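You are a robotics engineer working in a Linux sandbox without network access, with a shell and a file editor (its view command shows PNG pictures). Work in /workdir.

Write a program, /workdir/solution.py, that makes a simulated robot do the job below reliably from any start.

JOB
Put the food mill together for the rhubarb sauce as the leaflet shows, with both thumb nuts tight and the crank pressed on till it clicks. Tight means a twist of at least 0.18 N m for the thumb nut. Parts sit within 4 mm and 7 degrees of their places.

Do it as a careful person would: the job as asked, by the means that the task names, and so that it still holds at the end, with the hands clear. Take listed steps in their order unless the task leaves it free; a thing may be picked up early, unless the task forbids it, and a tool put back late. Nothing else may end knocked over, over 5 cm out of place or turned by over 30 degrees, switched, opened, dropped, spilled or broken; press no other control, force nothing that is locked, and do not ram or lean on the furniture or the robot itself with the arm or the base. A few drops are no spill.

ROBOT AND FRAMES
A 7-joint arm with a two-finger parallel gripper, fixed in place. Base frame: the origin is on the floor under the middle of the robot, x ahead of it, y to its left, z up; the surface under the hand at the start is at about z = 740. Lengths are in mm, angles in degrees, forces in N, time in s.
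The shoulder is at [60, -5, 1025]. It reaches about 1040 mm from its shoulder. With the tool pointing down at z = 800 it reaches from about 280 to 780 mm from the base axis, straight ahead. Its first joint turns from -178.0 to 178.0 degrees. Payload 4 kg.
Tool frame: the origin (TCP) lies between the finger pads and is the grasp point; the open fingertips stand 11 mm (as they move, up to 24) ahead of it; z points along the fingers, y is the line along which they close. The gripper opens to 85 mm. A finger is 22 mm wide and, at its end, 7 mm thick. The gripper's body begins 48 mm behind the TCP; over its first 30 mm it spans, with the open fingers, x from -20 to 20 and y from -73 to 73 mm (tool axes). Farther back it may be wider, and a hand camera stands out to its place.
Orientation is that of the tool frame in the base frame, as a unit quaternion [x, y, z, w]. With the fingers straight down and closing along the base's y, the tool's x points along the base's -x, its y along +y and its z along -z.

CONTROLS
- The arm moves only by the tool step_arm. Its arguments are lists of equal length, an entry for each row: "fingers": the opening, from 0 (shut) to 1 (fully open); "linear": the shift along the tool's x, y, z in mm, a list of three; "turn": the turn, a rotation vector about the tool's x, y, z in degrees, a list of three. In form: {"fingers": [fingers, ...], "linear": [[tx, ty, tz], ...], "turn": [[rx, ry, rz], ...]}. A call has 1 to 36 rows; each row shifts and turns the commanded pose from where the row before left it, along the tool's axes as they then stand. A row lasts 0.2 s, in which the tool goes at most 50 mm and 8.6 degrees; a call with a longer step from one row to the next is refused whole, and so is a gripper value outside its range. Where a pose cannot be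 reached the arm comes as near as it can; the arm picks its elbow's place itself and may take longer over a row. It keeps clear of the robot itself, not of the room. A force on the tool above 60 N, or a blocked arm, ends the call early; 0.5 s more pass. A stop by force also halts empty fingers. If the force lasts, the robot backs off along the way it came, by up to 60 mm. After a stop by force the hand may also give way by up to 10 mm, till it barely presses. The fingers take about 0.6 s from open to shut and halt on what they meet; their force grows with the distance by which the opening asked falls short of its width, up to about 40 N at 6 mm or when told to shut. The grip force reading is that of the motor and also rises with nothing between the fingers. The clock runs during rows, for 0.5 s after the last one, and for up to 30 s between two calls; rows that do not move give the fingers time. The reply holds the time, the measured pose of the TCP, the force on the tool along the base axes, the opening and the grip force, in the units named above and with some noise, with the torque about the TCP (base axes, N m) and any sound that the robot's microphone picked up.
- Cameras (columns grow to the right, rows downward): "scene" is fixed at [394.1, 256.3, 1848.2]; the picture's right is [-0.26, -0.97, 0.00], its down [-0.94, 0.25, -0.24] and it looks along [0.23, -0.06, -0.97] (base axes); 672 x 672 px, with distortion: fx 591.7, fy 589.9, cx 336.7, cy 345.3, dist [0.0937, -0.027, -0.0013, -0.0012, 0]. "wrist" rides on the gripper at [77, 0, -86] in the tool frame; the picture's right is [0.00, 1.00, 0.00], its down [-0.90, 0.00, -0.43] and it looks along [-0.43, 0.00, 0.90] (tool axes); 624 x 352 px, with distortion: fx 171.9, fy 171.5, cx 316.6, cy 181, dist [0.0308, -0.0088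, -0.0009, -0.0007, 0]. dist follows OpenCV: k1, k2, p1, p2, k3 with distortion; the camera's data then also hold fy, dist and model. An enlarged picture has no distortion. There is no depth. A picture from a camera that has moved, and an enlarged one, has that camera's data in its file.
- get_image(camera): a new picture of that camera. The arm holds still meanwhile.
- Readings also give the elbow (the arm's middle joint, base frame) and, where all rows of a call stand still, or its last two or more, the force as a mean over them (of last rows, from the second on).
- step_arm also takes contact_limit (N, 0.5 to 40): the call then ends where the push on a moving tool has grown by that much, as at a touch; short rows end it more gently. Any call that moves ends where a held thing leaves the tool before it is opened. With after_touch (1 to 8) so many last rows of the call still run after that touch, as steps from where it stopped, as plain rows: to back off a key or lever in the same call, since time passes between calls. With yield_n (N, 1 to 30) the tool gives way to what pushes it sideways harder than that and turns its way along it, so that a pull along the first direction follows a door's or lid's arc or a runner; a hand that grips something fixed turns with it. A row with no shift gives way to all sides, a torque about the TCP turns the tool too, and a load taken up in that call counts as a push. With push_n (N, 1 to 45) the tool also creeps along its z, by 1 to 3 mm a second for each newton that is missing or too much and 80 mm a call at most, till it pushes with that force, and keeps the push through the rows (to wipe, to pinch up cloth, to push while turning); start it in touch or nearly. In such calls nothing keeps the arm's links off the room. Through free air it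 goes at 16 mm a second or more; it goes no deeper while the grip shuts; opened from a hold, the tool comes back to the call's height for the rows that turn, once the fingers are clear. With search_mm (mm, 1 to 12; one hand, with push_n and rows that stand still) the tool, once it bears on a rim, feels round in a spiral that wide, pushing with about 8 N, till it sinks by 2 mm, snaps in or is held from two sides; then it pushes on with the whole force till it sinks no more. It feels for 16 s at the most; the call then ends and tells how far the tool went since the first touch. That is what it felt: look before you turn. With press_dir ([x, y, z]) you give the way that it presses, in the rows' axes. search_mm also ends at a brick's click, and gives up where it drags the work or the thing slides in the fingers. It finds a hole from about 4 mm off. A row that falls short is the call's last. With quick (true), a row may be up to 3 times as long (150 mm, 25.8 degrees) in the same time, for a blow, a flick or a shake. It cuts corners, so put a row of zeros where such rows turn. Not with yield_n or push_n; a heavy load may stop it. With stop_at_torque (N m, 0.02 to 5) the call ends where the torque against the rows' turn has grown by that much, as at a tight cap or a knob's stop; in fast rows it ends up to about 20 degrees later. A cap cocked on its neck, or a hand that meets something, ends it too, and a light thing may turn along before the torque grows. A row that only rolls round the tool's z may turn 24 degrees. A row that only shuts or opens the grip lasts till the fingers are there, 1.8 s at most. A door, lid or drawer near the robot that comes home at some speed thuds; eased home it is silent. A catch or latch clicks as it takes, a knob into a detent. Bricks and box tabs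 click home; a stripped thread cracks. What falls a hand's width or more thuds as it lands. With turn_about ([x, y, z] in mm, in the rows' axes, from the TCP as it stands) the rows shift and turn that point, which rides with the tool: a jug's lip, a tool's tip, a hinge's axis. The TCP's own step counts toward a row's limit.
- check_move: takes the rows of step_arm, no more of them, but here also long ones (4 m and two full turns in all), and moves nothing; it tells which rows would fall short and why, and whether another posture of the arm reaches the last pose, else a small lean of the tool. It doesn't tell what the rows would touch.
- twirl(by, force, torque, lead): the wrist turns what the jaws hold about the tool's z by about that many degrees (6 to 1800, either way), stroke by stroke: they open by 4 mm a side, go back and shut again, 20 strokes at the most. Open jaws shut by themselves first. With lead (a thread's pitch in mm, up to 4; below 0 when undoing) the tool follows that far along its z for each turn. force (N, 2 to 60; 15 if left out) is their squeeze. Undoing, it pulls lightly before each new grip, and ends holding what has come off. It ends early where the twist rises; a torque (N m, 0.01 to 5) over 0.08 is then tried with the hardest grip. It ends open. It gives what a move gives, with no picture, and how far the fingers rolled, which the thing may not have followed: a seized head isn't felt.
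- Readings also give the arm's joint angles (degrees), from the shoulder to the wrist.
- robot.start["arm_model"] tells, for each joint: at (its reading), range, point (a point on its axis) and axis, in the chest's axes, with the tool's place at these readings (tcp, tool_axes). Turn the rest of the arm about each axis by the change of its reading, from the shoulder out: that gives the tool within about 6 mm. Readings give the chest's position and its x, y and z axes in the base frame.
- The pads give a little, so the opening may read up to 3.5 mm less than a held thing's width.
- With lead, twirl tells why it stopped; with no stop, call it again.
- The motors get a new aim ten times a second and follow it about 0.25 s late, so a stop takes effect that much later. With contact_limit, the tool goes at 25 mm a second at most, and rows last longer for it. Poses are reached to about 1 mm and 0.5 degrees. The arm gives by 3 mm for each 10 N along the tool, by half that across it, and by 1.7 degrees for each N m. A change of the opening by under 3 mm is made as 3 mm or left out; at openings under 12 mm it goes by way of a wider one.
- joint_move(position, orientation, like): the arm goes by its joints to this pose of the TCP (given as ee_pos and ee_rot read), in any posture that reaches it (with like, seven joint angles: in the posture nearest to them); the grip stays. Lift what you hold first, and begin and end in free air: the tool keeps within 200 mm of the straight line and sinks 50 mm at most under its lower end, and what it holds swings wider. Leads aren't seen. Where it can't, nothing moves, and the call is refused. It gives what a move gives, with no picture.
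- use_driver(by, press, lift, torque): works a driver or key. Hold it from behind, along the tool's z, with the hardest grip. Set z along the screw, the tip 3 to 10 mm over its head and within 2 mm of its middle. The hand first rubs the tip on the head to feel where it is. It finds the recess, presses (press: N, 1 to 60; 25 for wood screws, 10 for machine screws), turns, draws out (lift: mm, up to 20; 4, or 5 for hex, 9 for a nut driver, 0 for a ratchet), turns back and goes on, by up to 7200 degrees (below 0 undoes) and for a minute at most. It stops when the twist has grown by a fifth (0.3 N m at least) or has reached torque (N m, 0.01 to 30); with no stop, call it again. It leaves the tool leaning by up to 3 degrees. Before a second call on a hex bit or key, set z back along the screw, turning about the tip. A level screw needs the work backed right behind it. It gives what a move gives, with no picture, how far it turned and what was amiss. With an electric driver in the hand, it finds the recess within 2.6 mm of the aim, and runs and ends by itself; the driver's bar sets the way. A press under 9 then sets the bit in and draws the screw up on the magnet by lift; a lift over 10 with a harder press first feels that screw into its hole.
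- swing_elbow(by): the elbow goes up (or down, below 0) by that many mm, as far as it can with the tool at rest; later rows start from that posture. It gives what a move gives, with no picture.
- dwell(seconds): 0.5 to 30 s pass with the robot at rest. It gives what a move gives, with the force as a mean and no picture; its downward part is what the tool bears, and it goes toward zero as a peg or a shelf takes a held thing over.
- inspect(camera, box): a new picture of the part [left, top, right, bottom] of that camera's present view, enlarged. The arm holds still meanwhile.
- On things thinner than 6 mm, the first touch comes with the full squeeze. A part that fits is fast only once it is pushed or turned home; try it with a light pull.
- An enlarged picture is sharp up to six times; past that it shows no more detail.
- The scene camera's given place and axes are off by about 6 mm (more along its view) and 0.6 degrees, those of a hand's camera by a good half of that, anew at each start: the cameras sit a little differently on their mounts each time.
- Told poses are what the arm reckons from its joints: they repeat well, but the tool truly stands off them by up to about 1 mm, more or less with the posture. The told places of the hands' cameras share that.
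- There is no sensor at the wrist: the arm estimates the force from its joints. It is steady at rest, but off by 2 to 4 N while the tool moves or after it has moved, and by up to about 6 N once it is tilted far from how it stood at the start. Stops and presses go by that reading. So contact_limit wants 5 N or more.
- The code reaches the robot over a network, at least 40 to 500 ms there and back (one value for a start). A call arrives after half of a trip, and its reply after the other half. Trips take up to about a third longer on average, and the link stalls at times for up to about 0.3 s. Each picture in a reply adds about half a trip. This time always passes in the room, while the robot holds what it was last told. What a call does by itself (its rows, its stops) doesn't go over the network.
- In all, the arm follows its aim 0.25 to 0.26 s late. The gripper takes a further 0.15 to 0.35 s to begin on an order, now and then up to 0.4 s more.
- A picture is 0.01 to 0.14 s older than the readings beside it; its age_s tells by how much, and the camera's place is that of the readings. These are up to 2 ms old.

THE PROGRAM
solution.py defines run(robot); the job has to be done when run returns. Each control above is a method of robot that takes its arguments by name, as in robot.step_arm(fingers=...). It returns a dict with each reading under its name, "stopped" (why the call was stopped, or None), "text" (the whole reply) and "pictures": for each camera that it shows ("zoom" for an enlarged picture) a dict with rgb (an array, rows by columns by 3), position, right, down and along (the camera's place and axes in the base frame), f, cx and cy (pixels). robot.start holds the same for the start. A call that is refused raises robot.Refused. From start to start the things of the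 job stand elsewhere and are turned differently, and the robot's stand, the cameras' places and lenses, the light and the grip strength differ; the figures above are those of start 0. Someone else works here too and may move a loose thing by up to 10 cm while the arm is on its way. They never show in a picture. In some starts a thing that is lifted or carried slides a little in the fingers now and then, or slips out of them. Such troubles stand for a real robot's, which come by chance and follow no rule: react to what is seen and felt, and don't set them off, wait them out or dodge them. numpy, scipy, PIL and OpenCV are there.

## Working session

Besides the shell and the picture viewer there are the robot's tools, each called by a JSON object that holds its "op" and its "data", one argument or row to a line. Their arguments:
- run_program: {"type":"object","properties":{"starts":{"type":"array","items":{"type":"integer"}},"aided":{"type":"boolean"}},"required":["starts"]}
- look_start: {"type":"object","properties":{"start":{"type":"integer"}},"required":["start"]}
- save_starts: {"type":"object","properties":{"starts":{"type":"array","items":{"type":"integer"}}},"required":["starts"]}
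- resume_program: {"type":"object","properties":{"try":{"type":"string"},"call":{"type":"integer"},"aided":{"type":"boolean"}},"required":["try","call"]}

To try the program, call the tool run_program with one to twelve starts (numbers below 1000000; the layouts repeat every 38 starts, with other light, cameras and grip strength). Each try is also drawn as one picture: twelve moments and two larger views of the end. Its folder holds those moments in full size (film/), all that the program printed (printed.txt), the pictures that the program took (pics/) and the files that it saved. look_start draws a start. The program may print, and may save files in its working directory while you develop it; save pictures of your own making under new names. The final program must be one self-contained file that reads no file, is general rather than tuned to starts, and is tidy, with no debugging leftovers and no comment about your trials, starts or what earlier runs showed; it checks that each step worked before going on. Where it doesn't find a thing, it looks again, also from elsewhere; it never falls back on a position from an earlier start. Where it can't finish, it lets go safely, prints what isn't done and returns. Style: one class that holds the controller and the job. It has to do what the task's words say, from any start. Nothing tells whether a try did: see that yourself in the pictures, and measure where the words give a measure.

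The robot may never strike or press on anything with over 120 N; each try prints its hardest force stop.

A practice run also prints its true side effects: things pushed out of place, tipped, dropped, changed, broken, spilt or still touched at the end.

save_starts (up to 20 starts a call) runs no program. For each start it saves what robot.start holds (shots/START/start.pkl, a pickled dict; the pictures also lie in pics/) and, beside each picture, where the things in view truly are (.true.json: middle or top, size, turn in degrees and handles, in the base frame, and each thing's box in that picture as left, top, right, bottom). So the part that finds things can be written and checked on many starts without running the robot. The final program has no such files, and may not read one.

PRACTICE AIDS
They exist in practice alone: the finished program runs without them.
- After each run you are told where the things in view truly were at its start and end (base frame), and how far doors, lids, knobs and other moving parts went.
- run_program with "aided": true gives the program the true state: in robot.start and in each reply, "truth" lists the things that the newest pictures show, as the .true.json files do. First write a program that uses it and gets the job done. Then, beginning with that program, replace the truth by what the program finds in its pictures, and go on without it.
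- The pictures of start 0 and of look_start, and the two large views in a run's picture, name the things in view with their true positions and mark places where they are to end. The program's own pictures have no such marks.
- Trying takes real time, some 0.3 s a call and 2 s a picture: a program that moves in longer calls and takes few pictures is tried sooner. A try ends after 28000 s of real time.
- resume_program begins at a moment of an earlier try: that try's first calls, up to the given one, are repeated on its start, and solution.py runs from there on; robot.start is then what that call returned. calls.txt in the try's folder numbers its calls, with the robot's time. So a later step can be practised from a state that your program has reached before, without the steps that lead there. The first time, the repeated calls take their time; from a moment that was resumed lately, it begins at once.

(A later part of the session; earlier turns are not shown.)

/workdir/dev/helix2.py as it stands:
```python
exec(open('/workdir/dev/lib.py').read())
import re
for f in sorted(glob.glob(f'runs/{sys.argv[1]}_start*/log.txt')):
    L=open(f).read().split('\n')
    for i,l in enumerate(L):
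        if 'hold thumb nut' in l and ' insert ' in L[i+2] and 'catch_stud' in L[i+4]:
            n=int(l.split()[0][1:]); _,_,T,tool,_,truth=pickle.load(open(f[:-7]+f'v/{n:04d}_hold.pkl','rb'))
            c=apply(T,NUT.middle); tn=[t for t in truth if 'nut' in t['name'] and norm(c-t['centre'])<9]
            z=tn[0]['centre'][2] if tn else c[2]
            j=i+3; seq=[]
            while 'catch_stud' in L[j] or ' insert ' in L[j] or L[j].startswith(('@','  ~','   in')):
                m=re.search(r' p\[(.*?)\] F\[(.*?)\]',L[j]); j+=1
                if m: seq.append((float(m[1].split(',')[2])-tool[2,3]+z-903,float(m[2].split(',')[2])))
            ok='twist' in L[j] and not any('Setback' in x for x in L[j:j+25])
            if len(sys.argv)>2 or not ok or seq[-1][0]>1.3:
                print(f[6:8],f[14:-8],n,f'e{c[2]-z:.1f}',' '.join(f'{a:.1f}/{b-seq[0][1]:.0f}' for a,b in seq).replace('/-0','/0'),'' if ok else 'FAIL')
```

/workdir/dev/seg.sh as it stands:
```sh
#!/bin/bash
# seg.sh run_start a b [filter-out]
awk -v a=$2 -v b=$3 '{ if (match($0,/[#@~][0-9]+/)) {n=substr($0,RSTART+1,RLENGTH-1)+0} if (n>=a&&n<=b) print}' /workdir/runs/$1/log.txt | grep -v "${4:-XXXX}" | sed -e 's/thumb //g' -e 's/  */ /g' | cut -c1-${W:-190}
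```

{"op": "run_program", "data": {
  "starts": [121,129,130,131,132,133,134,135,136,137,138,139],
  "aided": true
}}

```text
start 121: the program ran to its end; ended at 2210 s after 1406 calls; force stops 0; side effects: none; picture: runs/039_start121/film.png
truly, at the start (base frame, mm): mill stand middle [526.0, 146.0, 755.0], turned 29.0 degrees; mill leg middle [489.0, 330.0, 790.0], turned 87.0 degrees; mill leg middle [539.0, 327.0, 790.0], turned 87.0 degrees; mill leg middle [589.0, 324.0, 790.0], turned 87.0 degrees; sauce bowl middle [506.0, 497.0, 771.0], turned -112.0 degrees; mill pan middle [695.0, 492.0, 784.0], turned 120.0 degrees; sieve disc middle [526.0, -245.0, 759.0], turned 32.0 degrees; mill paddle middle [483.0, -32.0, 794.0], turned -95.0 degrees; mill spring middle [551.0, -161.0, 759.0], turned 85.0 degrees; mill bridge middle [720.0, -120.0, 759.0], turned -90.0 degrees; thumb nut middle [448.0, -116.0, 755.0], turned -17.0 degrees; thumb nut middle [631.0, -164.0, 756.0], turned 87.0 degrees; mill crank middle [743.0, 18.0, 755.0], turned 136.0 degrees; mill parts board middle [600.0, -120.0, 750.0], turned -90.0 degrees
truly, at the end (base frame, mm): mill stand middle [526.0, 146.0, 755.0], turned 29.0 degrees; mill leg middle [492.0, 207.0, 794.0], turned -159.0 degrees; mill leg middle [490.0, 86.0, 794.0], turned -153.0 degrees; sauce bowl middle [527.0, 146.0, 775.0], turned -41.0 degrees; mill pan middle [521.0, 153.0, 861.0], turned 29.0 degrees; sieve disc middle [526.0, 147.0, 840.0], turned 138.0 degrees; mill paddle middle [526.0, 147.0, 878.0], turned -162.0 degrees; mill spring middle [525.0, 148.0, 871.0], turned -146.0 degrees; mill bridge middle [526.0, 146.0, 886.0], turned -151.0 degrees; thumb nut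 middle [590.0, 182.0, 897.0], turned 140.0 degrees; thumb nut middle [461.0, 110.0, 897.0], turned -70.0 degrees; mill crank middle [545.0, 158.0, 928.0], turned 28.0 degrees
97 Setback: the bowl is no longer where it was
342 Setback: stopped in row 4: the held thing left the tool; the commanded pose is now the mea
469 Setback: stopped in row 6: the held thing left the tool; the commanded pose is now the mea
601 Setback: stopped in row 4: the held thing left the tool; the commanded pose is now the mea
859 Setback: stopped in row 13: the held thing left the tool; the commanded pose is now the me
948 Setback: stopped in row 7: the held thing left the tool; the commanded pose is now the mea
1251 Setback: stopped in row 8: the held thing left the tool; the commanded pose is now the mea
1302 Setback: stopped in row 11: the held thing left the tool; the commanded pose is now the me
1406 The food mill is put together.

start 129: the program ran to its end; ended at 2223 s after 1419 calls; force stops 0; side effects: none; picture: runs/039_start129/film.png
truly, at the start (base frame, mm): mill stand middle [572.0, 134.0, 755.0], turned 3.0 degrees; mill leg middle [452.0, 327.0, 790.0], turned 92.0 degrees; mill leg middle [502.0, 329.0, 790.0], turned 92.0 degrees; mill leg middle [552.0, 330.0, 790.0], turned 92.0 degrees; sauce bowl middle [428.0, 455.0, 771.0], turned 171.0 degrees; mill pan middle [639.0, 507.0, 784.0], turned -48.0 degrees; sieve disc middle [584.0, -139.0, 759.0], turned 93.0 degrees; mill paddle middle [403.0, 4.0, 793.0], turned 52.0 degrees; mill spring middle [384.0, -227.0, 751.0], turned -52.0 degrees; mill bridge middle [670.0, -120.0, 759.0], turned -90.0 degrees; thumb nut middle [581.0, -263.0, 751.0], turned -8.0 degrees; thumb nut middle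 [468.0, -262.0, 752.0], turned -70.0 degrees; mill crank middle [648.0, -247.0, 760.0], turned -164.0 degrees; mill pan board middle [559.0, 430.0, 751.0], turned -88.0 degrees
truly, at the end (base frame, mm): mill stand middle [572.0, 134.0, 755.0], turned 3.0 degrees; mill leg middle [566.0, 206.0, 795.0], turned -172.0 degrees; mill leg middle [511.0, 98.0, 795.0], turned 178.0 degrees; sauce bowl middle [573.0, 135.0, 775.0], turned 162.0 degrees; mill pan middle [562.0, 148.0, 864.0], turned 3.0 degrees; sieve disc middle [563.0, 139.0, 844.0], turned -180.0 degrees; mill paddle middle [560.0, 141.0, 881.0], turned 4.0 degrees; mill spring middle [560.0, 142.0, 874.0], turned -146.0 degrees; mill bridge middle [560.0, 141.0, 890.0], turned -177.0 degrees; thumb nut middle [633.0, 145.0, 908.0], turned 38.0 degrees; thumb nut middle [551.0, -121.0, 756.0], turned 68.0 degrees; mill crank middle [648.0, -247.0, 760.0], turned -164.0 degrees
137 Setback: stopped in row 10: the held thing left the tool; the commanded pose is now the me
750 Setback: the thumb nut did not go in
842 Setback: the mill is not to be seen on its stand
924 Setback: the mill is not to be seen on its stand
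1006 Setback: the mill is not to be seen on its stand
1088 Setback: the mill is not to be seen on its stand
1170 Setback: the mill is not to be seen on its stand
1252 Setback: the mill is not to be seen on its stand
1334 Setback: the mill is not to be seen on its stand
1416 Setback: the mill is not to be seen on its stand
1419 Not done: thumb nut, crank

start 130: the program ran to its end; ended at 1545 s after 916 calls; force stops 0; side effects: none; picture: runs/039_start130/film.png
truly, at the start (base frame, mm): mill stand middle [667.0, 144.0, 755.0], turned 98.0 degrees; mill leg middle [506.0, 316.0, 790.0], turned 93.0 degrees; mill leg middle [556.0, 319.0, 790.0], turned 93.0 degrees; mill leg middle [605.0, 322.0, 790.0], turned 93.0 degrees; sauce bowl middle [456.0, 449.0, 771.0], turned 10.0 degrees; mill pan middle [638.0, 544.0, 784.0], turned 76.0 degrees; sieve disc middle [630.0, -50.0, 759.0], turned 90.0 degrees; mill paddle middle [515.0, -50.0, 793.0], turned -90.0 degrees; mill spring middle [427.0, -69.0, 749.0], turned -90.0 degrees; mill bridge middle [720.0, -120.0, 759.0], turned -90.0 degrees; thumb nut middle [534.0, -266.0, 749.0], turned -27.0 degrees; thumb nut middle [450.0, -123.0, 756.0], turned -138.0 degrees; mill crank middle [649.0, -172.0, 760.0], turned -2.0 degrees; mill parts board middle [600.0, -120.0, 750.0], turned -90.0 degrees
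truly, at the end (base frame, mm): mill stand middle [667.0, 144.0, 755.0], turned 98.0 degrees; mill leg middle [693.0, 209.0, 794.0], turned 9.0 degrees; mill leg middle [598.0, 134.0, 794.0], turned -5.0 degrees; sauce bowl middle [667.0, 144.0, 775.0], turned -60.0 degrees; mill pan middle [658.0, 143.0, 861.0], turned 98.0 degrees; sieve disc middle [666.0, 144.0, 840.0], turned -26.0 degrees; mill paddle middle [666.0, 145.0, 878.0], turned -96.0 degrees; mill spring middle [666.0, 145.0, 871.0], turned -58.0 degrees; mill bridge middle [667.0, 145.0, 886.0], turned -82.0 degrees; thumb nut middle [656.0, 217.0, 897.0], turned -13.0 degrees; thumb nut middle [678.0, 71.0, 897.0], turned -149.0 degrees; mill crank middle [663.0, 167.0, 928.0], turned 98.0 degrees
256 Setback: the pan slid in the fingers as it was lifted
916 The food mill is put together.

start 131: the program ran to its end; ended at 2431 s after 1207 calls; force stops 0; side effects: none; picture: runs/039_start131/film.png
truly, at the start (base frame, mm): mill stand middle [538.0, 208.0, 755.0], turned -83.0 degrees; mill leg middle [440.0, 382.0, 790.0], turned 92.0 degrees; mill leg middle [490.0, 384.0, 790.0], turned 92.0 degrees; mill leg middle [540.0, 387.0, 790.0], turned 92.0 degrees; sauce bowl middle [435.0, 555.0, 771.0], turned -63.0 degrees; mill pan middle [613.0, 611.0, 784.0], turned -13.0 degrees; sieve disc middle [605.0, -53.0, 759.0], turned -169.0 degrees; mill paddle middle [382.0, -19.0, 784.0], turned -100.0 degrees; mill spring middle [559.0, -216.0, 759.0], turned 89.0 degrees; mill bridge middle [688.0, -96.0, 759.0], turned -90.0 degrees; thumb nut middle [487.0, 79.0, 748.0], turned 3.0 degrees; thumb nut middle [535.0, 77.0, 748.0], turned -52.0 degrees; mill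 crank middle [638.0, -217.0, 760.0], turned -161.0 degrees; mill parts board middle [568.0, -95.0, 750.0], turned -90.0 degrees
truly, at the end (base frame, mm): mill stand middle [538.0, 208.0, 755.0], turned -83.0 degrees; mill leg middle [607.0, 217.0, 794.0], turned -147.0 degrees; mill leg middle [495.0, 263.0, 794.0], turned -131.0 degrees; mill leg middle [511.0, 143.0, 795.0], turned -122.0 degrees; sauce bowl middle [539.0, 209.0, 775.0], turned 2.0 degrees; mill pan middle [532.0, 214.0, 861.0], turned 37.0 degrees; sieve disc middle [537.0, 207.0, 840.0], turned -50.0 degrees; mill paddle middle [538.0, 208.0, 878.0], turned 43.0 degrees; mill spring middle [537.0, 207.0, 871.0], turned -131.0 degrees; mill bridge middle [537.0, 207.0, 886.0], turned -142.0 degrees; thumb nut middle [479.0, 162.0, 897.0], turned -94.0 degrees; thumb nut middle [596.0, 252.0, 897.0], turned -135.0 degrees; mill crank middle [556.0, 221.0, 928.0], turned 37.0 degrees
717 Setback: stopped in row 9: the held thing left the tool; the commanded pose is now the mea
765 Setback: stopped in row 7: the held thing left the tool; the commanded pose is now the mea
1198 The food mill is put together.

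start 132: the program ran to its end; ended at 1771 s after 969 calls; force stops 0; side effects: none; picture: runs/039_start132/film.png
truly, at the start (base frame, mm): mill stand middle [512.0, 110.0, 755.0], turned -88.0 degrees; mill leg middle [400.0, 259.0, 790.0], turned 90.0 degrees; mill leg middle [450.0, 259.0, 790.0], turned 90.0 degrees; mill leg middle [500.0, 259.0, 790.0], turned 90.0 degrees; sauce bowl middle [368.0, 380.0, 771.0], turned -107.0 degrees; mill pan middle [578.0, 431.0, 784.0], turned -176.0 degrees; sieve disc middle [538.0, -58.0, 759.0], turned 5.0 degrees; mill paddle middle [370.0, -42.0, 793.0], turned -100.0 degrees; mill spring middle [428.0, -196.0, 759.0], turned -80.0 degrees; mill bridge middle [620.0, -170.0, 759.0], turned -90.0 degrees; thumb nut middle [359.0, -188.0, 756.0], turned -49.0 degrees; thumb nut middle [475.0, -320.0, 748.0], turned 76.0 degrees; mill crank middle [488.0, -262.0, 760.0], turned -137.0 degrees; mill pan board middle [510.0, 359.0, 751.0], turned -90.0 degrees; food mill leaflet middle [826.0, 181.0, 873.0], turned -80.0 degrees
truly, at the end (base frame, mm): mill stand middle [512.0, 110.0, 755.0], turned -88.0 degrees; mill leg middle [480.0, 48.0, 794.0], turned -9.0 degrees; mill leg middle [474.0, 169.0, 794.0], turned -150.0 degrees; sauce bowl middle [513.0, 110.0, 775.0], turned -29.0 degrees; mill pan middle [507.0, 116.0, 861.0], turned 32.0 degrees; sieve disc middle [512.0, 110.0, 840.0], turned 122.0 degrees; mill paddle middle [512.0, 110.0, 878.0], turned -150.0 degrees; mill spring middle [512.0, 110.0, 871.0], turned 38.0 degrees; mill bridge middle [511.0, 109.0, 886.0], turned -148.0 degrees; thumb nut middle [574.0, 149.0, 897.0], turned -167.0 degrees; thumb nut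 middle [449.0, 70.0, 897.0], turned -116.0 degrees; mill crank middle [493.0, 97.0, 928.0], turned -146.0 degrees
792 Setback: stopped in row 18: the held thing left the tool; the commanded pose is now the me
848 Setback: stopped in row 9: the held thing left the tool; the commanded pose is now the mea
969 The food mill is put together.

start 133: the program ran to its end; ended at 1749 s after 966 calls; force stops 0; side effects: none; picture: runs/039_start133/film.png
truly, at the start (base frame, mm): mill stand middle [575.0, 189.0, 755.0], turned 72.0 degrees; mill leg middle [490.0, 360.0, 790.0], turned 90.0 degrees; mill leg middle [540.0, 360.0, 790.0], turned 90.0 degrees; mill leg middle [590.0, 360.0, 790.0], turned 90.0 degrees; sauce bowl middle [508.0, 509.0, 771.0], turned -109.0 degrees; mill pan middle [730.0, 534.0, 784.0], turned -125.0 degrees; sieve disc middle [630.0, 0.0, 759.0], turned 90.0 degrees; mill paddle middle [515.0, 0.0, 793.0], turned -90.0 degrees; mill spring middle [596.0, -84.0, 759.0], turned -65.0 degrees; mill bridge middle [720.0, -70.0, 759.0], turned -90.0 degrees; thumb nut middle [437.0, 43.0, 751.0], turned 150.0 degrees; thumb nut middle [432.0, -113.0, 748.0], turned -172.0 degrees; mill crank middle [680.0, -211.0, 756.0], turned 155.0 degrees; mill parts board middle [600.0, -70.0, 750.0], turned -90.0 degrees
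truly, at the end (base frame, mm): mill stand middle [575.0, 189.0, 755.0], turned 72.0 degrees; mill leg middle [509.0, 211.0, 794.0], turned 7.0 degrees; mill leg middle [590.0, 121.0, 794.0], turned 13.0 degrees; mill leg middle [627.0, 236.0, 794.0], turned 6.0 degrees; sauce bowl middle [576.0, 189.0, 775.0], turned 168.0 degrees; mill pan middle [577.0, 181.0, 861.0], turned -168.0 degrees; sieve disc middle [577.0, 190.0, 840.0], turned 7.0 degrees; mill paddle middle [577.0, 191.0, 877.0], turned -155.0 degrees; mill spring middle [578.0, 190.0, 871.0], turned -158.0 degrees; mill bridge middle [576.0, 191.0, 886.0], turned -168.0 degrees; thumb nut middle [503.0, 174.0, 897.0], turned 79.0 degrees; thumb nut middle [648.0, 205.0, 897.0], turned -11.0 degrees; mill crank middle [599.0, 196.0, 928.0], turned 14.0 degrees
544 Setback: the thumb nut did not go in
962 The food mill is put together.

start 134: the program ran to its end; ended at 1611 s after 903 calls; force stops 0; side effects: none; picture: runs/039_start134/film.png
truly, at the start (base frame, mm): mill stand middle [720.0, 87.0, 755.0], turned -82.0 degrees; mill leg middle [529.0, 247.0, 790.0], turned 91.0 degrees; mill leg middle [579.0, 248.0, 790.0], turned 91.0 degrees; mill leg middle [629.0, 250.0, 790.0], turned 91.0 degrees; sauce bowl middle [522.0, 403.0, 771.0], turned -102.0 degrees; mill pan middle [766.0, 444.0, 784.0], turned -54.0 degrees; sieve disc middle [692.0, -122.0, 759.0], turned -29.0 degrees; mill paddle middle [583.0, -106.0, 793.0], turned -90.0 degrees; mill spring middle [693.0, -230.0, 759.0], turned 160.0 degrees; mill bridge middle [788.0, -176.0, 759.0], turned -90.0 degrees; thumb nut middle [556.0, -32.0, 749.0], turned -157.0 degrees; thumb nut middle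 [620.0, -225.0, 756.0], turned -149.0 degrees; mill crank middle [679.0, -312.0, 755.0], turned -115.0 degrees; mill parts board middle [668.0, -176.0, 750.0], turned -90.0 degrees
truly, at the end (base frame, mm): mill stand middle [720.0, 87.0, 755.0], turned -82.0 degrees; mill leg middle [676.0, 142.0, 794.0], turned -4.0 degrees; mill leg middle [694.0, 22.0, 794.0], turned -12.0 degrees; sauce bowl middle [720.0, 87.0, 775.0], turned 140.0 degrees; mill pan middle [714.0, 94.0, 861.0], turned 38.0 degrees; sieve disc middle [719.0, 88.0, 840.0], turned -130.0 degrees; mill paddle middle [718.0, 87.0, 877.0], turned -162.0 degrees; mill spring middle [718.0, 88.0, 871.0], turned 163.0 degrees; mill bridge middle [719.0, 88.0, 886.0], turned 38.0 degrees; thumb nut middle [661.0, 41.0, 897.0], turned 73.0 degrees; thumb nut middle [777.0, 133.0, 897.0], turned -7.0 degrees; mill crank middle [701.0, 74.0, 928.0], turned -142.0 degrees
903 The food mill is put together.

start 135: the program ran to its end; ended at 1825 s after 966 calls; force stops 0; side effects: none; picture: runs/039_start135/film.png
truly, at the start (base frame, mm): mill stand middle [622.0, 286.0, 755.0], turned 175.0 degrees; mill leg middle [447.0, 476.0, 790.0], turned 94.0 degrees; mill leg middle [497.0, 479.0, 790.0], turned 94.0 degrees; mill leg middle [547.0, 483.0, 790.0], turned 94.0 degrees; sauce bowl middle [442.0, 627.0, 771.0], turned -164.0 degrees; mill pan middle [604.0, 670.0, 784.0], turned -180.0 degrees; sieve disc middle [604.0, 109.0, 759.0], turned 153.0 degrees; mill paddle middle [478.0, 89.0, 793.0], turned -91.0 degrees; mill spring middle [596.0, -106.0, 759.0], turned -70.0 degrees; mill bridge middle [681.0, 14.0, 759.0], turned -91.0 degrees; thumb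 nut middle [494.0, -28.0, 756.0], turned -89.0 degrees; thumb nut middle [445.0, 20.0, 756.0], turned 34.0 degrees; mill crank middle [612.0, -37.0, 760.0], turned 119.0 degrees; mill parts board middle [561.0, 17.0, 750.0], turned -91.0 degrees
truly, at the end (base frame, mm): mill stand middle [622.0, 286.0, 755.0], turned 175.0 degrees; mill leg middle [564.0, 326.0, 794.0], turned -86.0 degrees; mill leg middle [617.0, 217.0, 795.0], turned 27.0 degrees; sauce bowl middle [623.0, 287.0, 775.0], turned 100.0 degrees; mill pan middle [621.0, 278.0, 861.0], turned 176.0 degrees; sieve disc middle [621.0, 288.0, 840.0], turned 59.0 degrees; mill paddle middle [621.0, 288.0, 877.0], turned 151.0 degrees; mill spring middle [620.0, 288.0, 871.0], turned -142.0 degrees; mill bridge middle [621.0, 287.0, 886.0], turned 175.0 degrees; thumb nut middle [571.0, 256.0, 760.0], turned -32.0 degrees; thumb nut middle [548.0, 292.0, 897.0], turned 153.0 degrees; mill crank middle [612.0, -37.0, 760.0], turned 119.0 degrees
508 Setback: the thumb nut does not sit in its place
556 Setback: the thumb nut did not go in
590 Setback: stopped in row 4: the held thing left the tool; the commanded pose is now the mea
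654 Setback: the thumb nut did not go in
890 Setback: no place from which to look at the thumb nut
899 Setback: no place from which to look at the thumb nut
908 Setback: no place from which to look at the thumb nut
917 Setback: no place from which to look at the thumb nut
926 Setback: no place from which to look at the thumb nut
935 Setback: no place from which to look at the thumb nut
944 Setback: no place from which to look at the thumb nut
953 Setback: no place from which to look at the thumb nut
962 Setback: no place from which to look at the thumb nut
966 Not done: thumb nut, crank

start 136: the program ran to its end; ended at 1449 s after 854 calls; force stops 0; side effects: none; picture: runs/039_start136/film.png
truly, at the start (base frame, mm): mill stand middle [613.0, 250.0, 755.0], turned -165.0 degrees; mill leg middle [490.0, 410.0, 790.0], turned 90.0 degrees; mill leg middle [540.0, 410.0, 790.0], turned 90.0 degrees; mill leg middle [590.0, 410.0, 790.0], turned 90.0 degrees; sauce bowl middle [485.0, 616.0, 771.0], turned -36.0 degrees; mill pan middle [688.0, 632.0, 784.0], turned -41.0 degrees; sieve disc middle [583.0, 43.0, 759.0], turned 23.0 degrees; mill paddle middle [437.0, 49.0, 793.0], turned -9.0 degrees; mill spring middle [584.0, -65.0, 759.0], turned -152.0 degrees; mill bridge middle [710.0, -36.0, 759.0], turned -90.0 degrees; thumb nut middle [561.0, -136.0, 756.0], turned 118.0 degrees; thumb nut middle [501.0, -58.0, 755.0], turned -129.0 degrees; mill crank middle [628.0, -135.0, 760.0], turned 156.0 degrees
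truly, at the end (base frame, mm): mill stand middle [613.0, 250.0, 755.0], turned -165.0 degrees; mill leg middle [545.0, 268.0, 794.0], turned 11.0 degrees; mill leg middle [662.0, 300.0, 794.0], turned 8.0 degrees; mill leg middle [631.0, 182.0, 794.0], turned 1.0 degrees; sauce bowl middle [613.0, 249.0, 775.0], turned -138.0 degrees; mill pan middle [619.0, 256.0, 861.0], turned -45.0 degrees; sieve disc middle [613.0, 251.0, 840.0], turned 64.0 degrees; mill paddle middle [613.0, 250.0, 878.0], turned -52.0 degrees; mill spring middle [613.0, 251.0, 871.0], turned -115.0 degrees; mill bridge middle [613.0, 251.0, 886.0], turned 136.0 degrees; thumb nut middle [665.0, 198.0, 897.0], turned 109.0 degrees; thumb nut middle [561.0, 303.0, 897.0], turned -99.0 degrees; mill crank middle [630.0, 234.0, 927.0], turned -46.0 degrees
854 The food mill is put together.

start 137: the program ran to its end; ended at 1632 s after 899 calls; force stops 0; side effects: none; picture: runs/039_start137/film.png
truly, at the start (base frame, mm): mill stand middle [666.0, 156.0, 755.0], turned -83.0 degrees; mill leg middle [540.0, 310.0, 790.0], turned 90.0 degrees; mill leg middle [590.0, 310.0, 790.0], turned 90.0 degrees; mill leg middle [640.0, 310.0, 790.0], turned 90.0 degrees; sauce bowl middle [561.0, 532.0, 771.0], turned 175.0 degrees; mill pan middle [750.0, 488.0, 784.0], turned -120.0 degrees; sieve disc middle [522.0, -243.0, 759.0], turned 174.0 degrees; mill paddle middle [571.0, -13.0, 793.0], turned -174.0 degrees; mill spring middle [600.0, -144.0, 759.0], turned 112.0 degrees; mill bridge middle [782.0, -132.0, 759.0], turned -89.0 degrees; thumb nut middle [510.0, -108.0, 755.0], turned -74.0 degrees; thumb nut middle [716.0, -263.0, 756.0], turned 75.0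 degrees; mill crank middle [728.0, -62.0, 760.0], turned -59.0 degrees; mill parts board middle [662.0, -134.0, 750.0], turned -89.0 degrees
truly, at the end (base frame, mm): mill stand middle [666.0, 156.0, 755.0], turned -83.0 degrees; mill leg middle [624.0, 212.0, 794.0], turned -146.0 degrees; mill leg middle [639.0, 92.0, 794.0], turned -11.0 degrees; sauce bowl middle [666.0, 156.0, 775.0], turned 67.0 degrees; mill pan middle [675.0, 158.0, 861.0], turned -83.0 degrees; sieve disc middle [666.0, 156.0, 840.0], turned 177.0 degrees; mill paddle middle [667.0, 156.0, 877.0], turned 103.0 degrees; mill spring middle [666.0, 157.0, 871.0], turned 119.0 degrees; mill bridge middle [666.0, 156.0, 886.0], turned 98.0 degrees; thumb nut middle [676.0, 83.0, 897.0], turned -108.0 degrees; thumb nut middle [657.0, 230.0, 897.0], turned -60.0 degrees; mill crank middle [670.0, 134.0, 928.0], turned -82.0 degrees
899 The food mill is put together.

start 138: the program ran to its end; ended at 1589 s after 937 calls; force stops 0; side effects: none; picture: runs/039_start138/film.png
truly, at the start (base frame, mm): mill stand middle [545.0, 200.0, 755.0], turned 112.0 degrees; mill leg middle [509.0, 364.0, 790.0], turned 89.0 degrees; mill leg middle [559.0, 364.0, 790.0], turned 89.0 degrees; mill leg middle [609.0, 363.0, 790.0], turned 89.0 degrees; sauce bowl middle [513.0, 563.0, 771.0], turned 2.0 degrees; mill pan middle [692.0, 603.0, 783.0], turned -77.0 degrees; sieve disc middle [643.0, -60.0, 759.0], turned 15.0 degrees; mill paddle middle [482.0, -16.0, 793.0], turned 179.0 degrees; mill spring middle [567.0, -19.0, 759.0], turned 167.0 degrees; mill bridge middle [728.0, -92.0, 759.0], turned -92.0 degrees; thumb nut middle [629.0, -178.0, 756.0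], turned 97.0 degrees; thumb nut middle [560.0, -177.0, 756.0], turned 88.0 degrees; mill crank middle [542.0, -240.0, 756.0], turned 173.0 degrees; mill parts board middle [608.0, -88.0, 750.0], turned -92.0 degrees
truly, at the end (base frame, mm): mill stand middle [545.0, 200.0, 755.0], turned 112.0 degrees; mill leg middle [600.0, 157.0, 794.0], turned -20.0 degrees; mill leg middle [480.0, 174.0, 794.0], turned -1.0 degrees; mill leg middle [555.0, 270.0, 794.0], turned 4.0 degrees; sauce bowl middle [546.0, 200.0, 775.0], turned -173.0 degrees; mill pan middle [546.0, 209.0, 861.0], turned -8.0 degrees; sieve disc middle [544.0, 201.0, 840.0], turned 95.0 degrees; mill paddle middle [543.0, 202.0, 877.0], turned 168.0 degrees; mill spring middle [544.0, 202.0, 871.0], turned -114.0 degrees; mill bridge middle [544.0, 201.0, 886.0], turned 172.0 degrees; thumb nut middle [618.0, 190.0, 897.0], turned 156.0 degrees; thumb nut middle [472.0, 211.0, 897.0], turned 167.0 degrees; mill crank middle [522.0, 205.0, 928.0], turned 172.0 degrees
272 Setback: the sieve disc is no longer where it was
329 Setback: the sieve disc is not in the fingers
330 Setback: stopped in row 1: the held thing left the tool; the commanded pose is now the mea
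930 The food mill is put together.

start 139: the program ran to its end; ended at 1771 s after 936 calls; force stops 0; side effects: none; picture: runs/039_start139/film.png
truly, at the start (base frame, mm): mill stand middle [482.0, 257.0, 755.0], turned 95.0 degrees; mill leg middle [389.0, 471.0, 790.0], turned 94.0 degrees; mill leg middle [439.0, 475.0, 790.0], turned 94.0 degrees; mill leg middle [489.0, 479.0, 790.0], turned 94.0 degrees; sauce bowl middle [343.0, 640.0, 771.0], turned 147.0 degrees; mill pan middle [557.0, 624.0, 784.0], turned -86.0 degrees; sieve disc middle [495.0, 53.0, 759.0], turned -145.0 degrees; mill paddle middle [369.0, 35.0, 794.0], turned -34.0 degrees; mill spring middle [583.0, -75.0, 759.0], turned -136.0 degrees; mill bridge middle [611.0, 7.0, 759.0], turned -84.0 degrees; thumb nut middle [552.0, -128.0, 756.0], turned -149.0 degrees; thumb nut middle [420.0, -110.0, 755.0], turned 122.0 degrees; mill crank middle [419.0, -56.0, 760.0], turned -3.0 degrees; mill parts board middle [492.0, -6.0, 750.0], turned -84.0 degrees
truly, at the end (base frame, mm): mill stand middle [482.0, 257.0, 755.0], turned 95.0 degrees; mill leg middle [412.0, 251.0, 794.0], turned 35.0 degrees; mill leg middle [511.0, 320.0, 794.0], turned 25.0 degrees; sauce bowl middle [482.0, 257.0, 775.0], turned 79.0 degrees; mill pan middle [473.0, 256.0, 861.0], turned 95.0 degrees; sieve disc middle [482.0, 257.0, 840.0], turned 142.0 degrees; mill paddle middle [482.0, 257.0, 877.0], turned -86.0 degrees; mill spring middle [482.0, 258.0, 871.0], turned 152.0 degrees; mill bridge middle [482.0, 257.0, 886.0], turned -85.0 degrees; thumb nut middle [488.0, 183.0, 897.0], turned 141.0 degrees; thumb nut middle [475.0, 331.0, 897.0], turned -124.0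 degrees; mill crank middle [483.0, 235.0, 928.0], turned -87.0 degrees
246 Setback: stopped in row 7: the held thing left the tool; the commanded pose is now the mea
936 The food mill is put together.
```

```bash
cd /workdir; python dev/helix2.py 039 all | cut -c1-200; cat dev/s.sh; dev/s.sh 039_start129 725 752 | cut -c1-230; dev/s.sh 039_start135 470 560 'swing' | cut -c1-230
```

```text
39 121 665 e-0.1 5.9/0 5.4/1 4.9/1 4.7/0 3.8/0 2.9/0 2.9/0 2.3/0 2.0/2 1.3/1 1.1/0 
39 121 1059 e-0.1 5.8/0 5.4/0 4.6/-1 4.4/0 3.9/1 3.3/1 3.1/1 2.5/0 2.2/-1 1.1/-2 0.7/-1 
39 129 576 e0.7 3.3/0 3.1/1 1.5/-2 1.2/-1 1.0/0 0.8/0 0.9/-1 0.7/3 0.7/3 0.6/6 0.8/4 
39 129 739 e-0.1 4.6/0 4.0/0 3.2/0 2.9/0 2.1/-1 1.7/0 1.3/-1 0.6/-1 0.4/0 FAIL
39 130 531 e0.2 4.8/0 4.5/0 3.9/-2 3.2/-3 2.5/-1 2.4/-2 2.0/-1 1.3/-2 1.1/-2 0.9/0 0.8/1 
39 130 696 e-0.6 6.4/0 5.2/0 4.6/-2 4.5/-1 4.0/-4 3.7/-3 3.0/-1 2.5/-3 1.3/-6 1.0/-4 0.9/-3 
39 131 551 e-1.0 6.6/0 5.7/-1 5.6/0 5.3/-1 4.3/-1 3.9/-1 3.6/-1 2.8/-1 2.3/0 2.8/-2 1.5/-1 
39 131 979 e-0.2 5.8/0 4.9/-1 4.4/0 3.9/0 3.5/-1 2.0/-4 2.3/-3 1.6/-1 1.6/-2 1.2/-2 0.7/2 
39 132 473 e-1.8 6.7/0 6.4/0 5.8/-1 5.2/-1 5.0/0 4.7/0 3.8/-1 3.0/-1 3.2/-1 2.0/0 2.0/0 
39 132 643 e-0.1 5.6/0 4.3/0 4.1/0 3.1/-1 3.1/-1 2.9/-1 1.7/-3 1.8/0 1.7/0 1.4/4 1.3/3 
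39 133 533 e-0.3 5.3/0 4.6/0 3.8/0 3.6/1 3.4/0 3.1/0 2.3/-3 2.0/-2 1.8/-3 FAIL
39 133 591 e0.1 5.5/0 4.5/-1 4.0/-1 3.1/-2 2.8/-2 2.5/-2 1.3/-2 1.4/-1 1.1/2 1.4/2 1.3/2 
39 133 745 e-1.3 5.9/0 5.5/0 5.1/0 4.1/-1 3.9/0 3.4/1 3.0/0 2.0/-2 1.7/-2 1.0/-1 0.6/1 
39 134 485 e-0.9 5.6/0 5.5/-2 4.7/-2 4.2/-1 3.7/0 3.0/0 1.8/-4 1.7/-4 1.2/-2 1.0/-1 1.0/-1 
39 134 664 e0.9 4.2/0 3.4/0 3.1/-1 2.1/-1 1.2/-2 1.1/-2 0.5/-2 0.3/0 0.2/1 0.2/2 0.2/3 
39 135 469 e-0.8 5.6/0 5.0/0 4.2/-1 4.1/-2 3.9/0 3.2/-2 2.5/-1 2.5/-1 2.4/2 2.4/2 2.3/2 FAIL
39 135 545 e-0.7 5.3/0 5.2/-1 4.5/0 4.0/-1 3.4/0 2.7/0 2.3/0 0.9/-3 1.2/0 FAIL
39 135 643 e-0.0 4.9/0 4.7/0 3.3/0 2.8/-1 2.9/1 2.0/0 2.0/0 2.0/1 1.9/2 FAIL
39 135 736 e0.5 4.7/0 4.2/-2 3.6/-1 3.2/0 2.5/0 2.0/0 1.5/0 1.3/-1 1.1/1 0.6/-1 0.4/0 
39 136 463 e-0.1 5.8/0 4.8/-1 4.5/-1 4.0/0 3.0/0 3.1/-1 3.1/0 2.2/-2 1.5/-2 0.8/0 0.7/2 
39 136 638 e-0.2 5.6/0 4.7/-2 4.3/-2 3.8/-1 3.5/-2 3.1/-2 2.0/-4 1.4/-3 1.3/-1 1.5/-1 1.3/1 
39 137 494 e0.2 4.3/0 3.1/0 2.8/-3 2.0/-2 1.6/-2 1.6/-1 0.8/-2 0.5/-1 0.3/-1 0.2/2 0.2/2 
39 137 664 e-1.2 5.9/0 4.7/0 4.6/-1 4.2/0 4.0/0 2.4/-2 2.5/0 2.6/0 2.3/1 1.8/3 1.8/3 
39 138 581 e-0.4 5.4/0 4.1/-1 4.0/2 3.2/-1 3.2/0 2.5/0 2.0/0 1.3/-1 1.2/0 1.1/3 1.0/3 
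39 138 739 e0.1 5.0/0 3.8/-1 3.4/-1 3.1/-1 2.7/-1 2.3/-1 1.5/0 1.6/-1 1.5/2 1.4/2 1.3/4 
39 139 518 e-0.6 5.7/0 5.5/0 4.7/1 4.3/0 3.2/2 3.0/0 2.5/-1 2.2/0 1.7/0 1.2/-1 0.6/0 
39 139 695 e0.0 5.3/0 4.1/0 4.1/1 3.2/0 3.3/-1 2.8/0 1.9/1 1.7/0 1.4/1 1.0/3 0.8/4 
#!/bin/bash
W=200 /workdir/dev/seg.sh $1 $2 $3 "swing${4:+\\|$4}" | sed -e 's/q\[[^]]*\]//' -e 's/ t[0-9]* p/ p/' -e 's/ g[0-9.]* */ /' -e 's/moved \[[^]]*\] //' -e 's/share //' -e 's/stopped in row \([0-9]*\): the force.*/STOP\1/' -e 's/in hand vs plan/ih/' | cut -c1-${W:-130}
 #725 set_fingers p[475.4,-200.5,775.7] F[-1.5,-0.7,2.0] w25.7 
 #726 set_fingers p[475.4,-200.5,775.6] F[-1.9,-0.5,0.8] w38.3 
 #727 reach_for p[475.4,-200.5,775.6] F[-2.2,0.7,-0.1] w38.3 cont=9
 #728 set_fingers p[475.4,-200.5,775.6] F[-2.2,0.7,-0.2] w23.5 
@728 pre nut 0.85 at [ 475. -200.3 755.4] tilt 0.0 yaw 169.3 err [-0. -0.3 -0.6] ttilt 0 tyaw -150
 #729 rise p[475.4,-200.4,807.7] F[-3.0,1.4,-0.6] w23.5 
@730 hold nut 0.83 at [ 475.4 -200.5 786.7] tilt 0.0 yaw 146.4 err [ 0.4 -0.5 -0.3] ttilt 0 tyaw -145
 ih [ 0.13 0. 0.74 -0.01 0.27 -0.05] pitch 0 bite 6 lean 0
@738 mill bridge 0.83 at [571.9 134.6 885.1] tilt 0.0 yaw 2.6 err [-0.1 -0.4 -0.9] ttilt 0 tyaw -177
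@739 hold nut 0.85 at [498.1 131.7 924.9] tilt 0.2 yaw 2.6 err [ 0.1 -0.3 -0.1] ttilt 0 tyaw 71
 ih [ 0.13 0.01 0.52 -0.01 0.29 -0.04] pitch 0 bite 6 lean 0
 #740 insert p[498.4,131.6,939.1] F[-1.2,0.4,-0.1] w23.5 
 #741 insert p[497.6,131.2,928.3] F[-3.0,1.3,1.0] w23.5 cont=8
 #742 catch_stud p[498.3,130.9,927.7] F[-2.9,0.3,1.3] w23.5 
 #743 catch_stud p[498.6,130.6,926.9] F[-1.6,0.3,0.6] w23.5 
 #744 catch_stud p[498.7,131.1,926.6] F[-1.0,0.8,1.3] w23.5 
 #745 catch_stud p[498.2,130.7,925.8] F[-2.4,0.9,0.1] w23.5 
 #746 catch_stud p[498.7,131.1,925.4] F[-1.0,1.3,1.1] w23.5 
 #747 catch_stud p[498.4,131.2,925.0] F[-2.0,0.6,0.2] w23.5 
 #748 catch_stud p[498.0,130.6,924.3] F[-2.6,1.5,0.1] w23.5 
 #749 catch_stud p[498.3,130.9,924.1] F[-1.4,1.0,1.2] w23.5 
 ~750 truth new mill pan [562.0, 148.0, 864.0] 3.0 6
 ~750 truth new sieve disc [563.0, 139.0, 844.0] -180.0 6
 ~750 truth new mill paddle [560.0, 141.0, 881.0] 4.0 6
 ~750 truth new mill spring [560.0, 142.0, 874.0] -146.0 6
 ~750 truth new nut [633.0, 145.0, 908.0] 38.0 6
@750 astray pan 0.43 at [561.3 137.8 867.2] tilt 0.0 yaw 1.6 err [-0.9 -1.2 3.2] ttilt 6 tyaw 3
Setback: the nut did not o in
 #751 rise p[498.3,131.3,955.9] F[-1.8,1.9,-1.3] w23.5 
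== begin 10 nut call 751 rt 2074 cpu 98
 #470 insert p[551.0,292.8,940.2] F[0.1,1.2,-0.4] w23.6 
 #471 insert p[551.2,293.0,928.8] F[0.5,0.2,1.2] w23.6 cont=8
 #472 catch_stud p[551.2,293.0,928.2] F[0.4,1.3,0.9] w23.6 
 #473 catch_stud p[551.2,293.1,927.4] F[1.3,-1.8,0.3] w23.6 
 #474 catch_stud p[551.0,293.8,927.3] F[0.5,1.2,-0.3] w23.6 
 #475 catch_stud p[551.3,293.3,927.1] F[0.5,1.2,0.8] w23.6 
 #476 catch_stud p[550.6,293.0,926.4] F[-1.1,0.6,-0.7] w23.6 
 #477 catch_stud p[551.3,293.5,925.7] F[0.5,2.6,0.1] w23.9 
 #478 catch_stud p[551.2,293.6,925.7] F[0.9,1.7,-0.2] w23.9 
 #479 catch_stud p[550.8,292.6,925.6] F[0.2,1.5,3.7] w23.9 
@480 astray pan 0.77 at [623.5 286.1 859.3] tilt 0.0 yaw 176.9 err [ 2. 0.1 -1.7] ttilt 0 tyaw 176
 #481 catch_stud p[551.0,293.4,925.6] F[0.8,-0.8,2.8] w23.6 
@482 astray pan 0.76 at [624.1 286.6 859.4] tilt 0.0 yaw 176.4 err [ 2.6 -0.4 -1.6] ttilt 0 tyaw 176
 #483 catch_stud p[551.0,293.0,925.5] F[0.2,1.4,2.8] w23.6 
@484 astray pan 0.77 at [624.3 286.3 859.4] tilt 0.0 yaw 176.3 err [ 1.7 0.3 -1.6] ttilt 0 tyaw 176
 #485 twist p[550.5,292.4,925.9] F[2.5,-2.0,5.4] w23.6 
 #486 set_fingers p[550.7,292.9,925.9] F[2.2,-1.3,1.3] w36.9 heard: thud
 #487 twist p[551.4,293.8,923.7] F[0.7,0.5,1.8] w36.9 
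 #488 rise p[551.1,293.5,955.9] F[0.4,0.2,0.2] w36.9 
 ~491 truth new nut [571.0, 256.0, 760.0] -32.0 0
@494 measure nut 0.27 at [552.1 292.6 898.8] tilt 18.3 yaw -81.7 err [-18.9 36.6 138.8] ttilt 0 tyaw -32
@494 measure nut 0.50 at [546.1 290.4 889.2] tilt 90.1 yaw 87.8 err [-24.9 34.4 129.2] ttilt 0 tyaw -32
@502 measure bridge 0.75 at [622.6 287.1 885.2] tilt 0.0 yaw -4.6 err [ 0.6 1.1 -0.8] ttilt 0 tyaw 175
@502 measure paddle 0.93 at [621.8 287.4 877.9] tilt 0.0 yaw -8.8 err [-0.2 0.4 0.9] ttilt 0 tyaw 171
@508 measure nut 0.29 at [543. 293.1 898.8] tilt 0.0 yaw -84.2 err [-28. 37.1 138.8] ttilt 0 tyaw -32
@508 measure nut 0.45 at [555.8 295. 899.5] tilt 84.8 yaw -3.9 err [-15.2 39. 139.5] ttilt 0 tyaw -32
Setback: the nut does not sit in its place
 #509 rise p[530.3,236.1,1032.4] F[1.8,2.4,-1.3] w36.9 
== begin 9 nut call 509 rt 1321 cpu 62
@517 measure bridge 0.89 at [623.1 286.9 885.2] tilt 0.0 yaw -4.7 err [ 1.1 0.9 -0.8] ttilt 0 tyaw 175
@517 measure paddle 0.94 at [622.1 287.4 877.9] tilt 0.0 yaw -8.8 err [0.1 0.4 0.9] ttilt 0 tyaw 171
@524 measure nut 0.86 at [445.3 20.8 755.6] tilt 1.8 yaw -2.0 err [ 0.3 0.8 -0.4] ttilt 0 tyaw 34
 #525 set_fingers p[444.1,-37.8,855.1] F[-0.6,0.7,-1.5] w36.9 
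 #529 reach_for p[444.9,21.5,775.9] F[0.3,1.5,-2.0] w36.9 cont=9
 #530 set_fingers p[445.2,21.5,776.4] F[0.4,1.3,-1.8] w25.1 
 #531 set_fingers p[445.0,21.3,775.4] F[0.4,0.8,-3.0] w38.0 
 #532 reach_for p[445.3,21.2,775.8] F[-0.7,0.7,0.4] w38.0 cont=9
 #533 set_fingers p[445.4,21.3,775.8] F[-0.7,0.4,0.8] w25.5 
 #534 set_fingers p[445.4,21.3,775.8] F[-0.8,0.6,0.6] w38.4 
 #535 reach_for p[445.2,20.9,775.6] F[-0.4,0.6,1.7] w38.4 cont=9
 #536 set_fingers p[445.3,21.0,775.7] F[-0.2,0.8,2.0] w23.9 
@536 pre nut 0.89 at [445.1 20.9 755.6] tilt 0.0 yaw 178.0 err [ 0.1 0.9 -0.4] ttilt 0 tyaw 34
 #537 rise p[445.5,20.9,808.4] F[-0.3,0.5,-0.8] w23.9 
@538 hold nut 0.91 at [445.5 20.9 787.8] tilt 0.0 yaw -171.0 err [-0.5 -0.1 -0.2] ttilt 0 tyaw 33
 ih [ 0.02 0.02 0.26 -0.09 0.09 0.04] pitch 0 bite 6 lean 0
@544 mill bridge 0.93 at [623. 286.6 885.5] tilt 0.0 yaw -4.6 err [ 1. 0.6 -0.5] ttilt 0 tyaw 175
@545 hold nut 0.87 at [549. 293.3 924.3] tilt 0.2 yaw -79.8 err [ 0. 0.3 -0.7] ttilt 0 tyaw 124
 ih [ 0.03 0.02 0.66 -0.09 0.08 0.04] pitch 0 bite 6 lean 0
 #546 insert p[549.3,292.5,939.9] F[1.0,-0.9,1.0] w23.9 
 #547 insert p[549.5,292.5,928.6] F[1.3,0.5,0.1] w23.9 cont=8
 #548 catch_stud p[549.6,293.2,928.5] F[0.1,0.1,-1.1] w23.9 
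 #549 catch_stud p[549.2,292.5,927.8] F[1.0,0.6,0.1] w23.9 
 #550 catch_stud p[549.6,293.2,927.3] F[0.7,1.3,-0.9] w23.9 
 #551 catch_stud p[549.6,292.1,926.7] F[-0.3,-0.3,0.6] w23.9 
 #552 catch_stud p[550.1,293.0,926.0] F[0.5,0.2,0.5] w23.9 
 #553 catch_stud p[550.6,292.7,925.6] F[-0.5,2.0,0.3] w23.9 
 #554 catch_stud p[549.6,292.8,924.2] F[1.6,-0.2,-2.7] w23.6 
 #555 catch_stud p[549.4,293.2,924.5] F[-0.5,0.1,-0.2] w23.9 
@556 astray pan 0.80 at [623.8 287.3 860.4] tilt 0.0 yaw 178.7 err [-0.4 0.3 -0.6] ttilt 0 tyaw 174
Setback: the nut did not o in
 #557 rise p[549.1,292.6,957.4] F[0.4,1.5,-0.5] w23.9 
== begin 9 nut call 557 rt 1497 cpu 64
```

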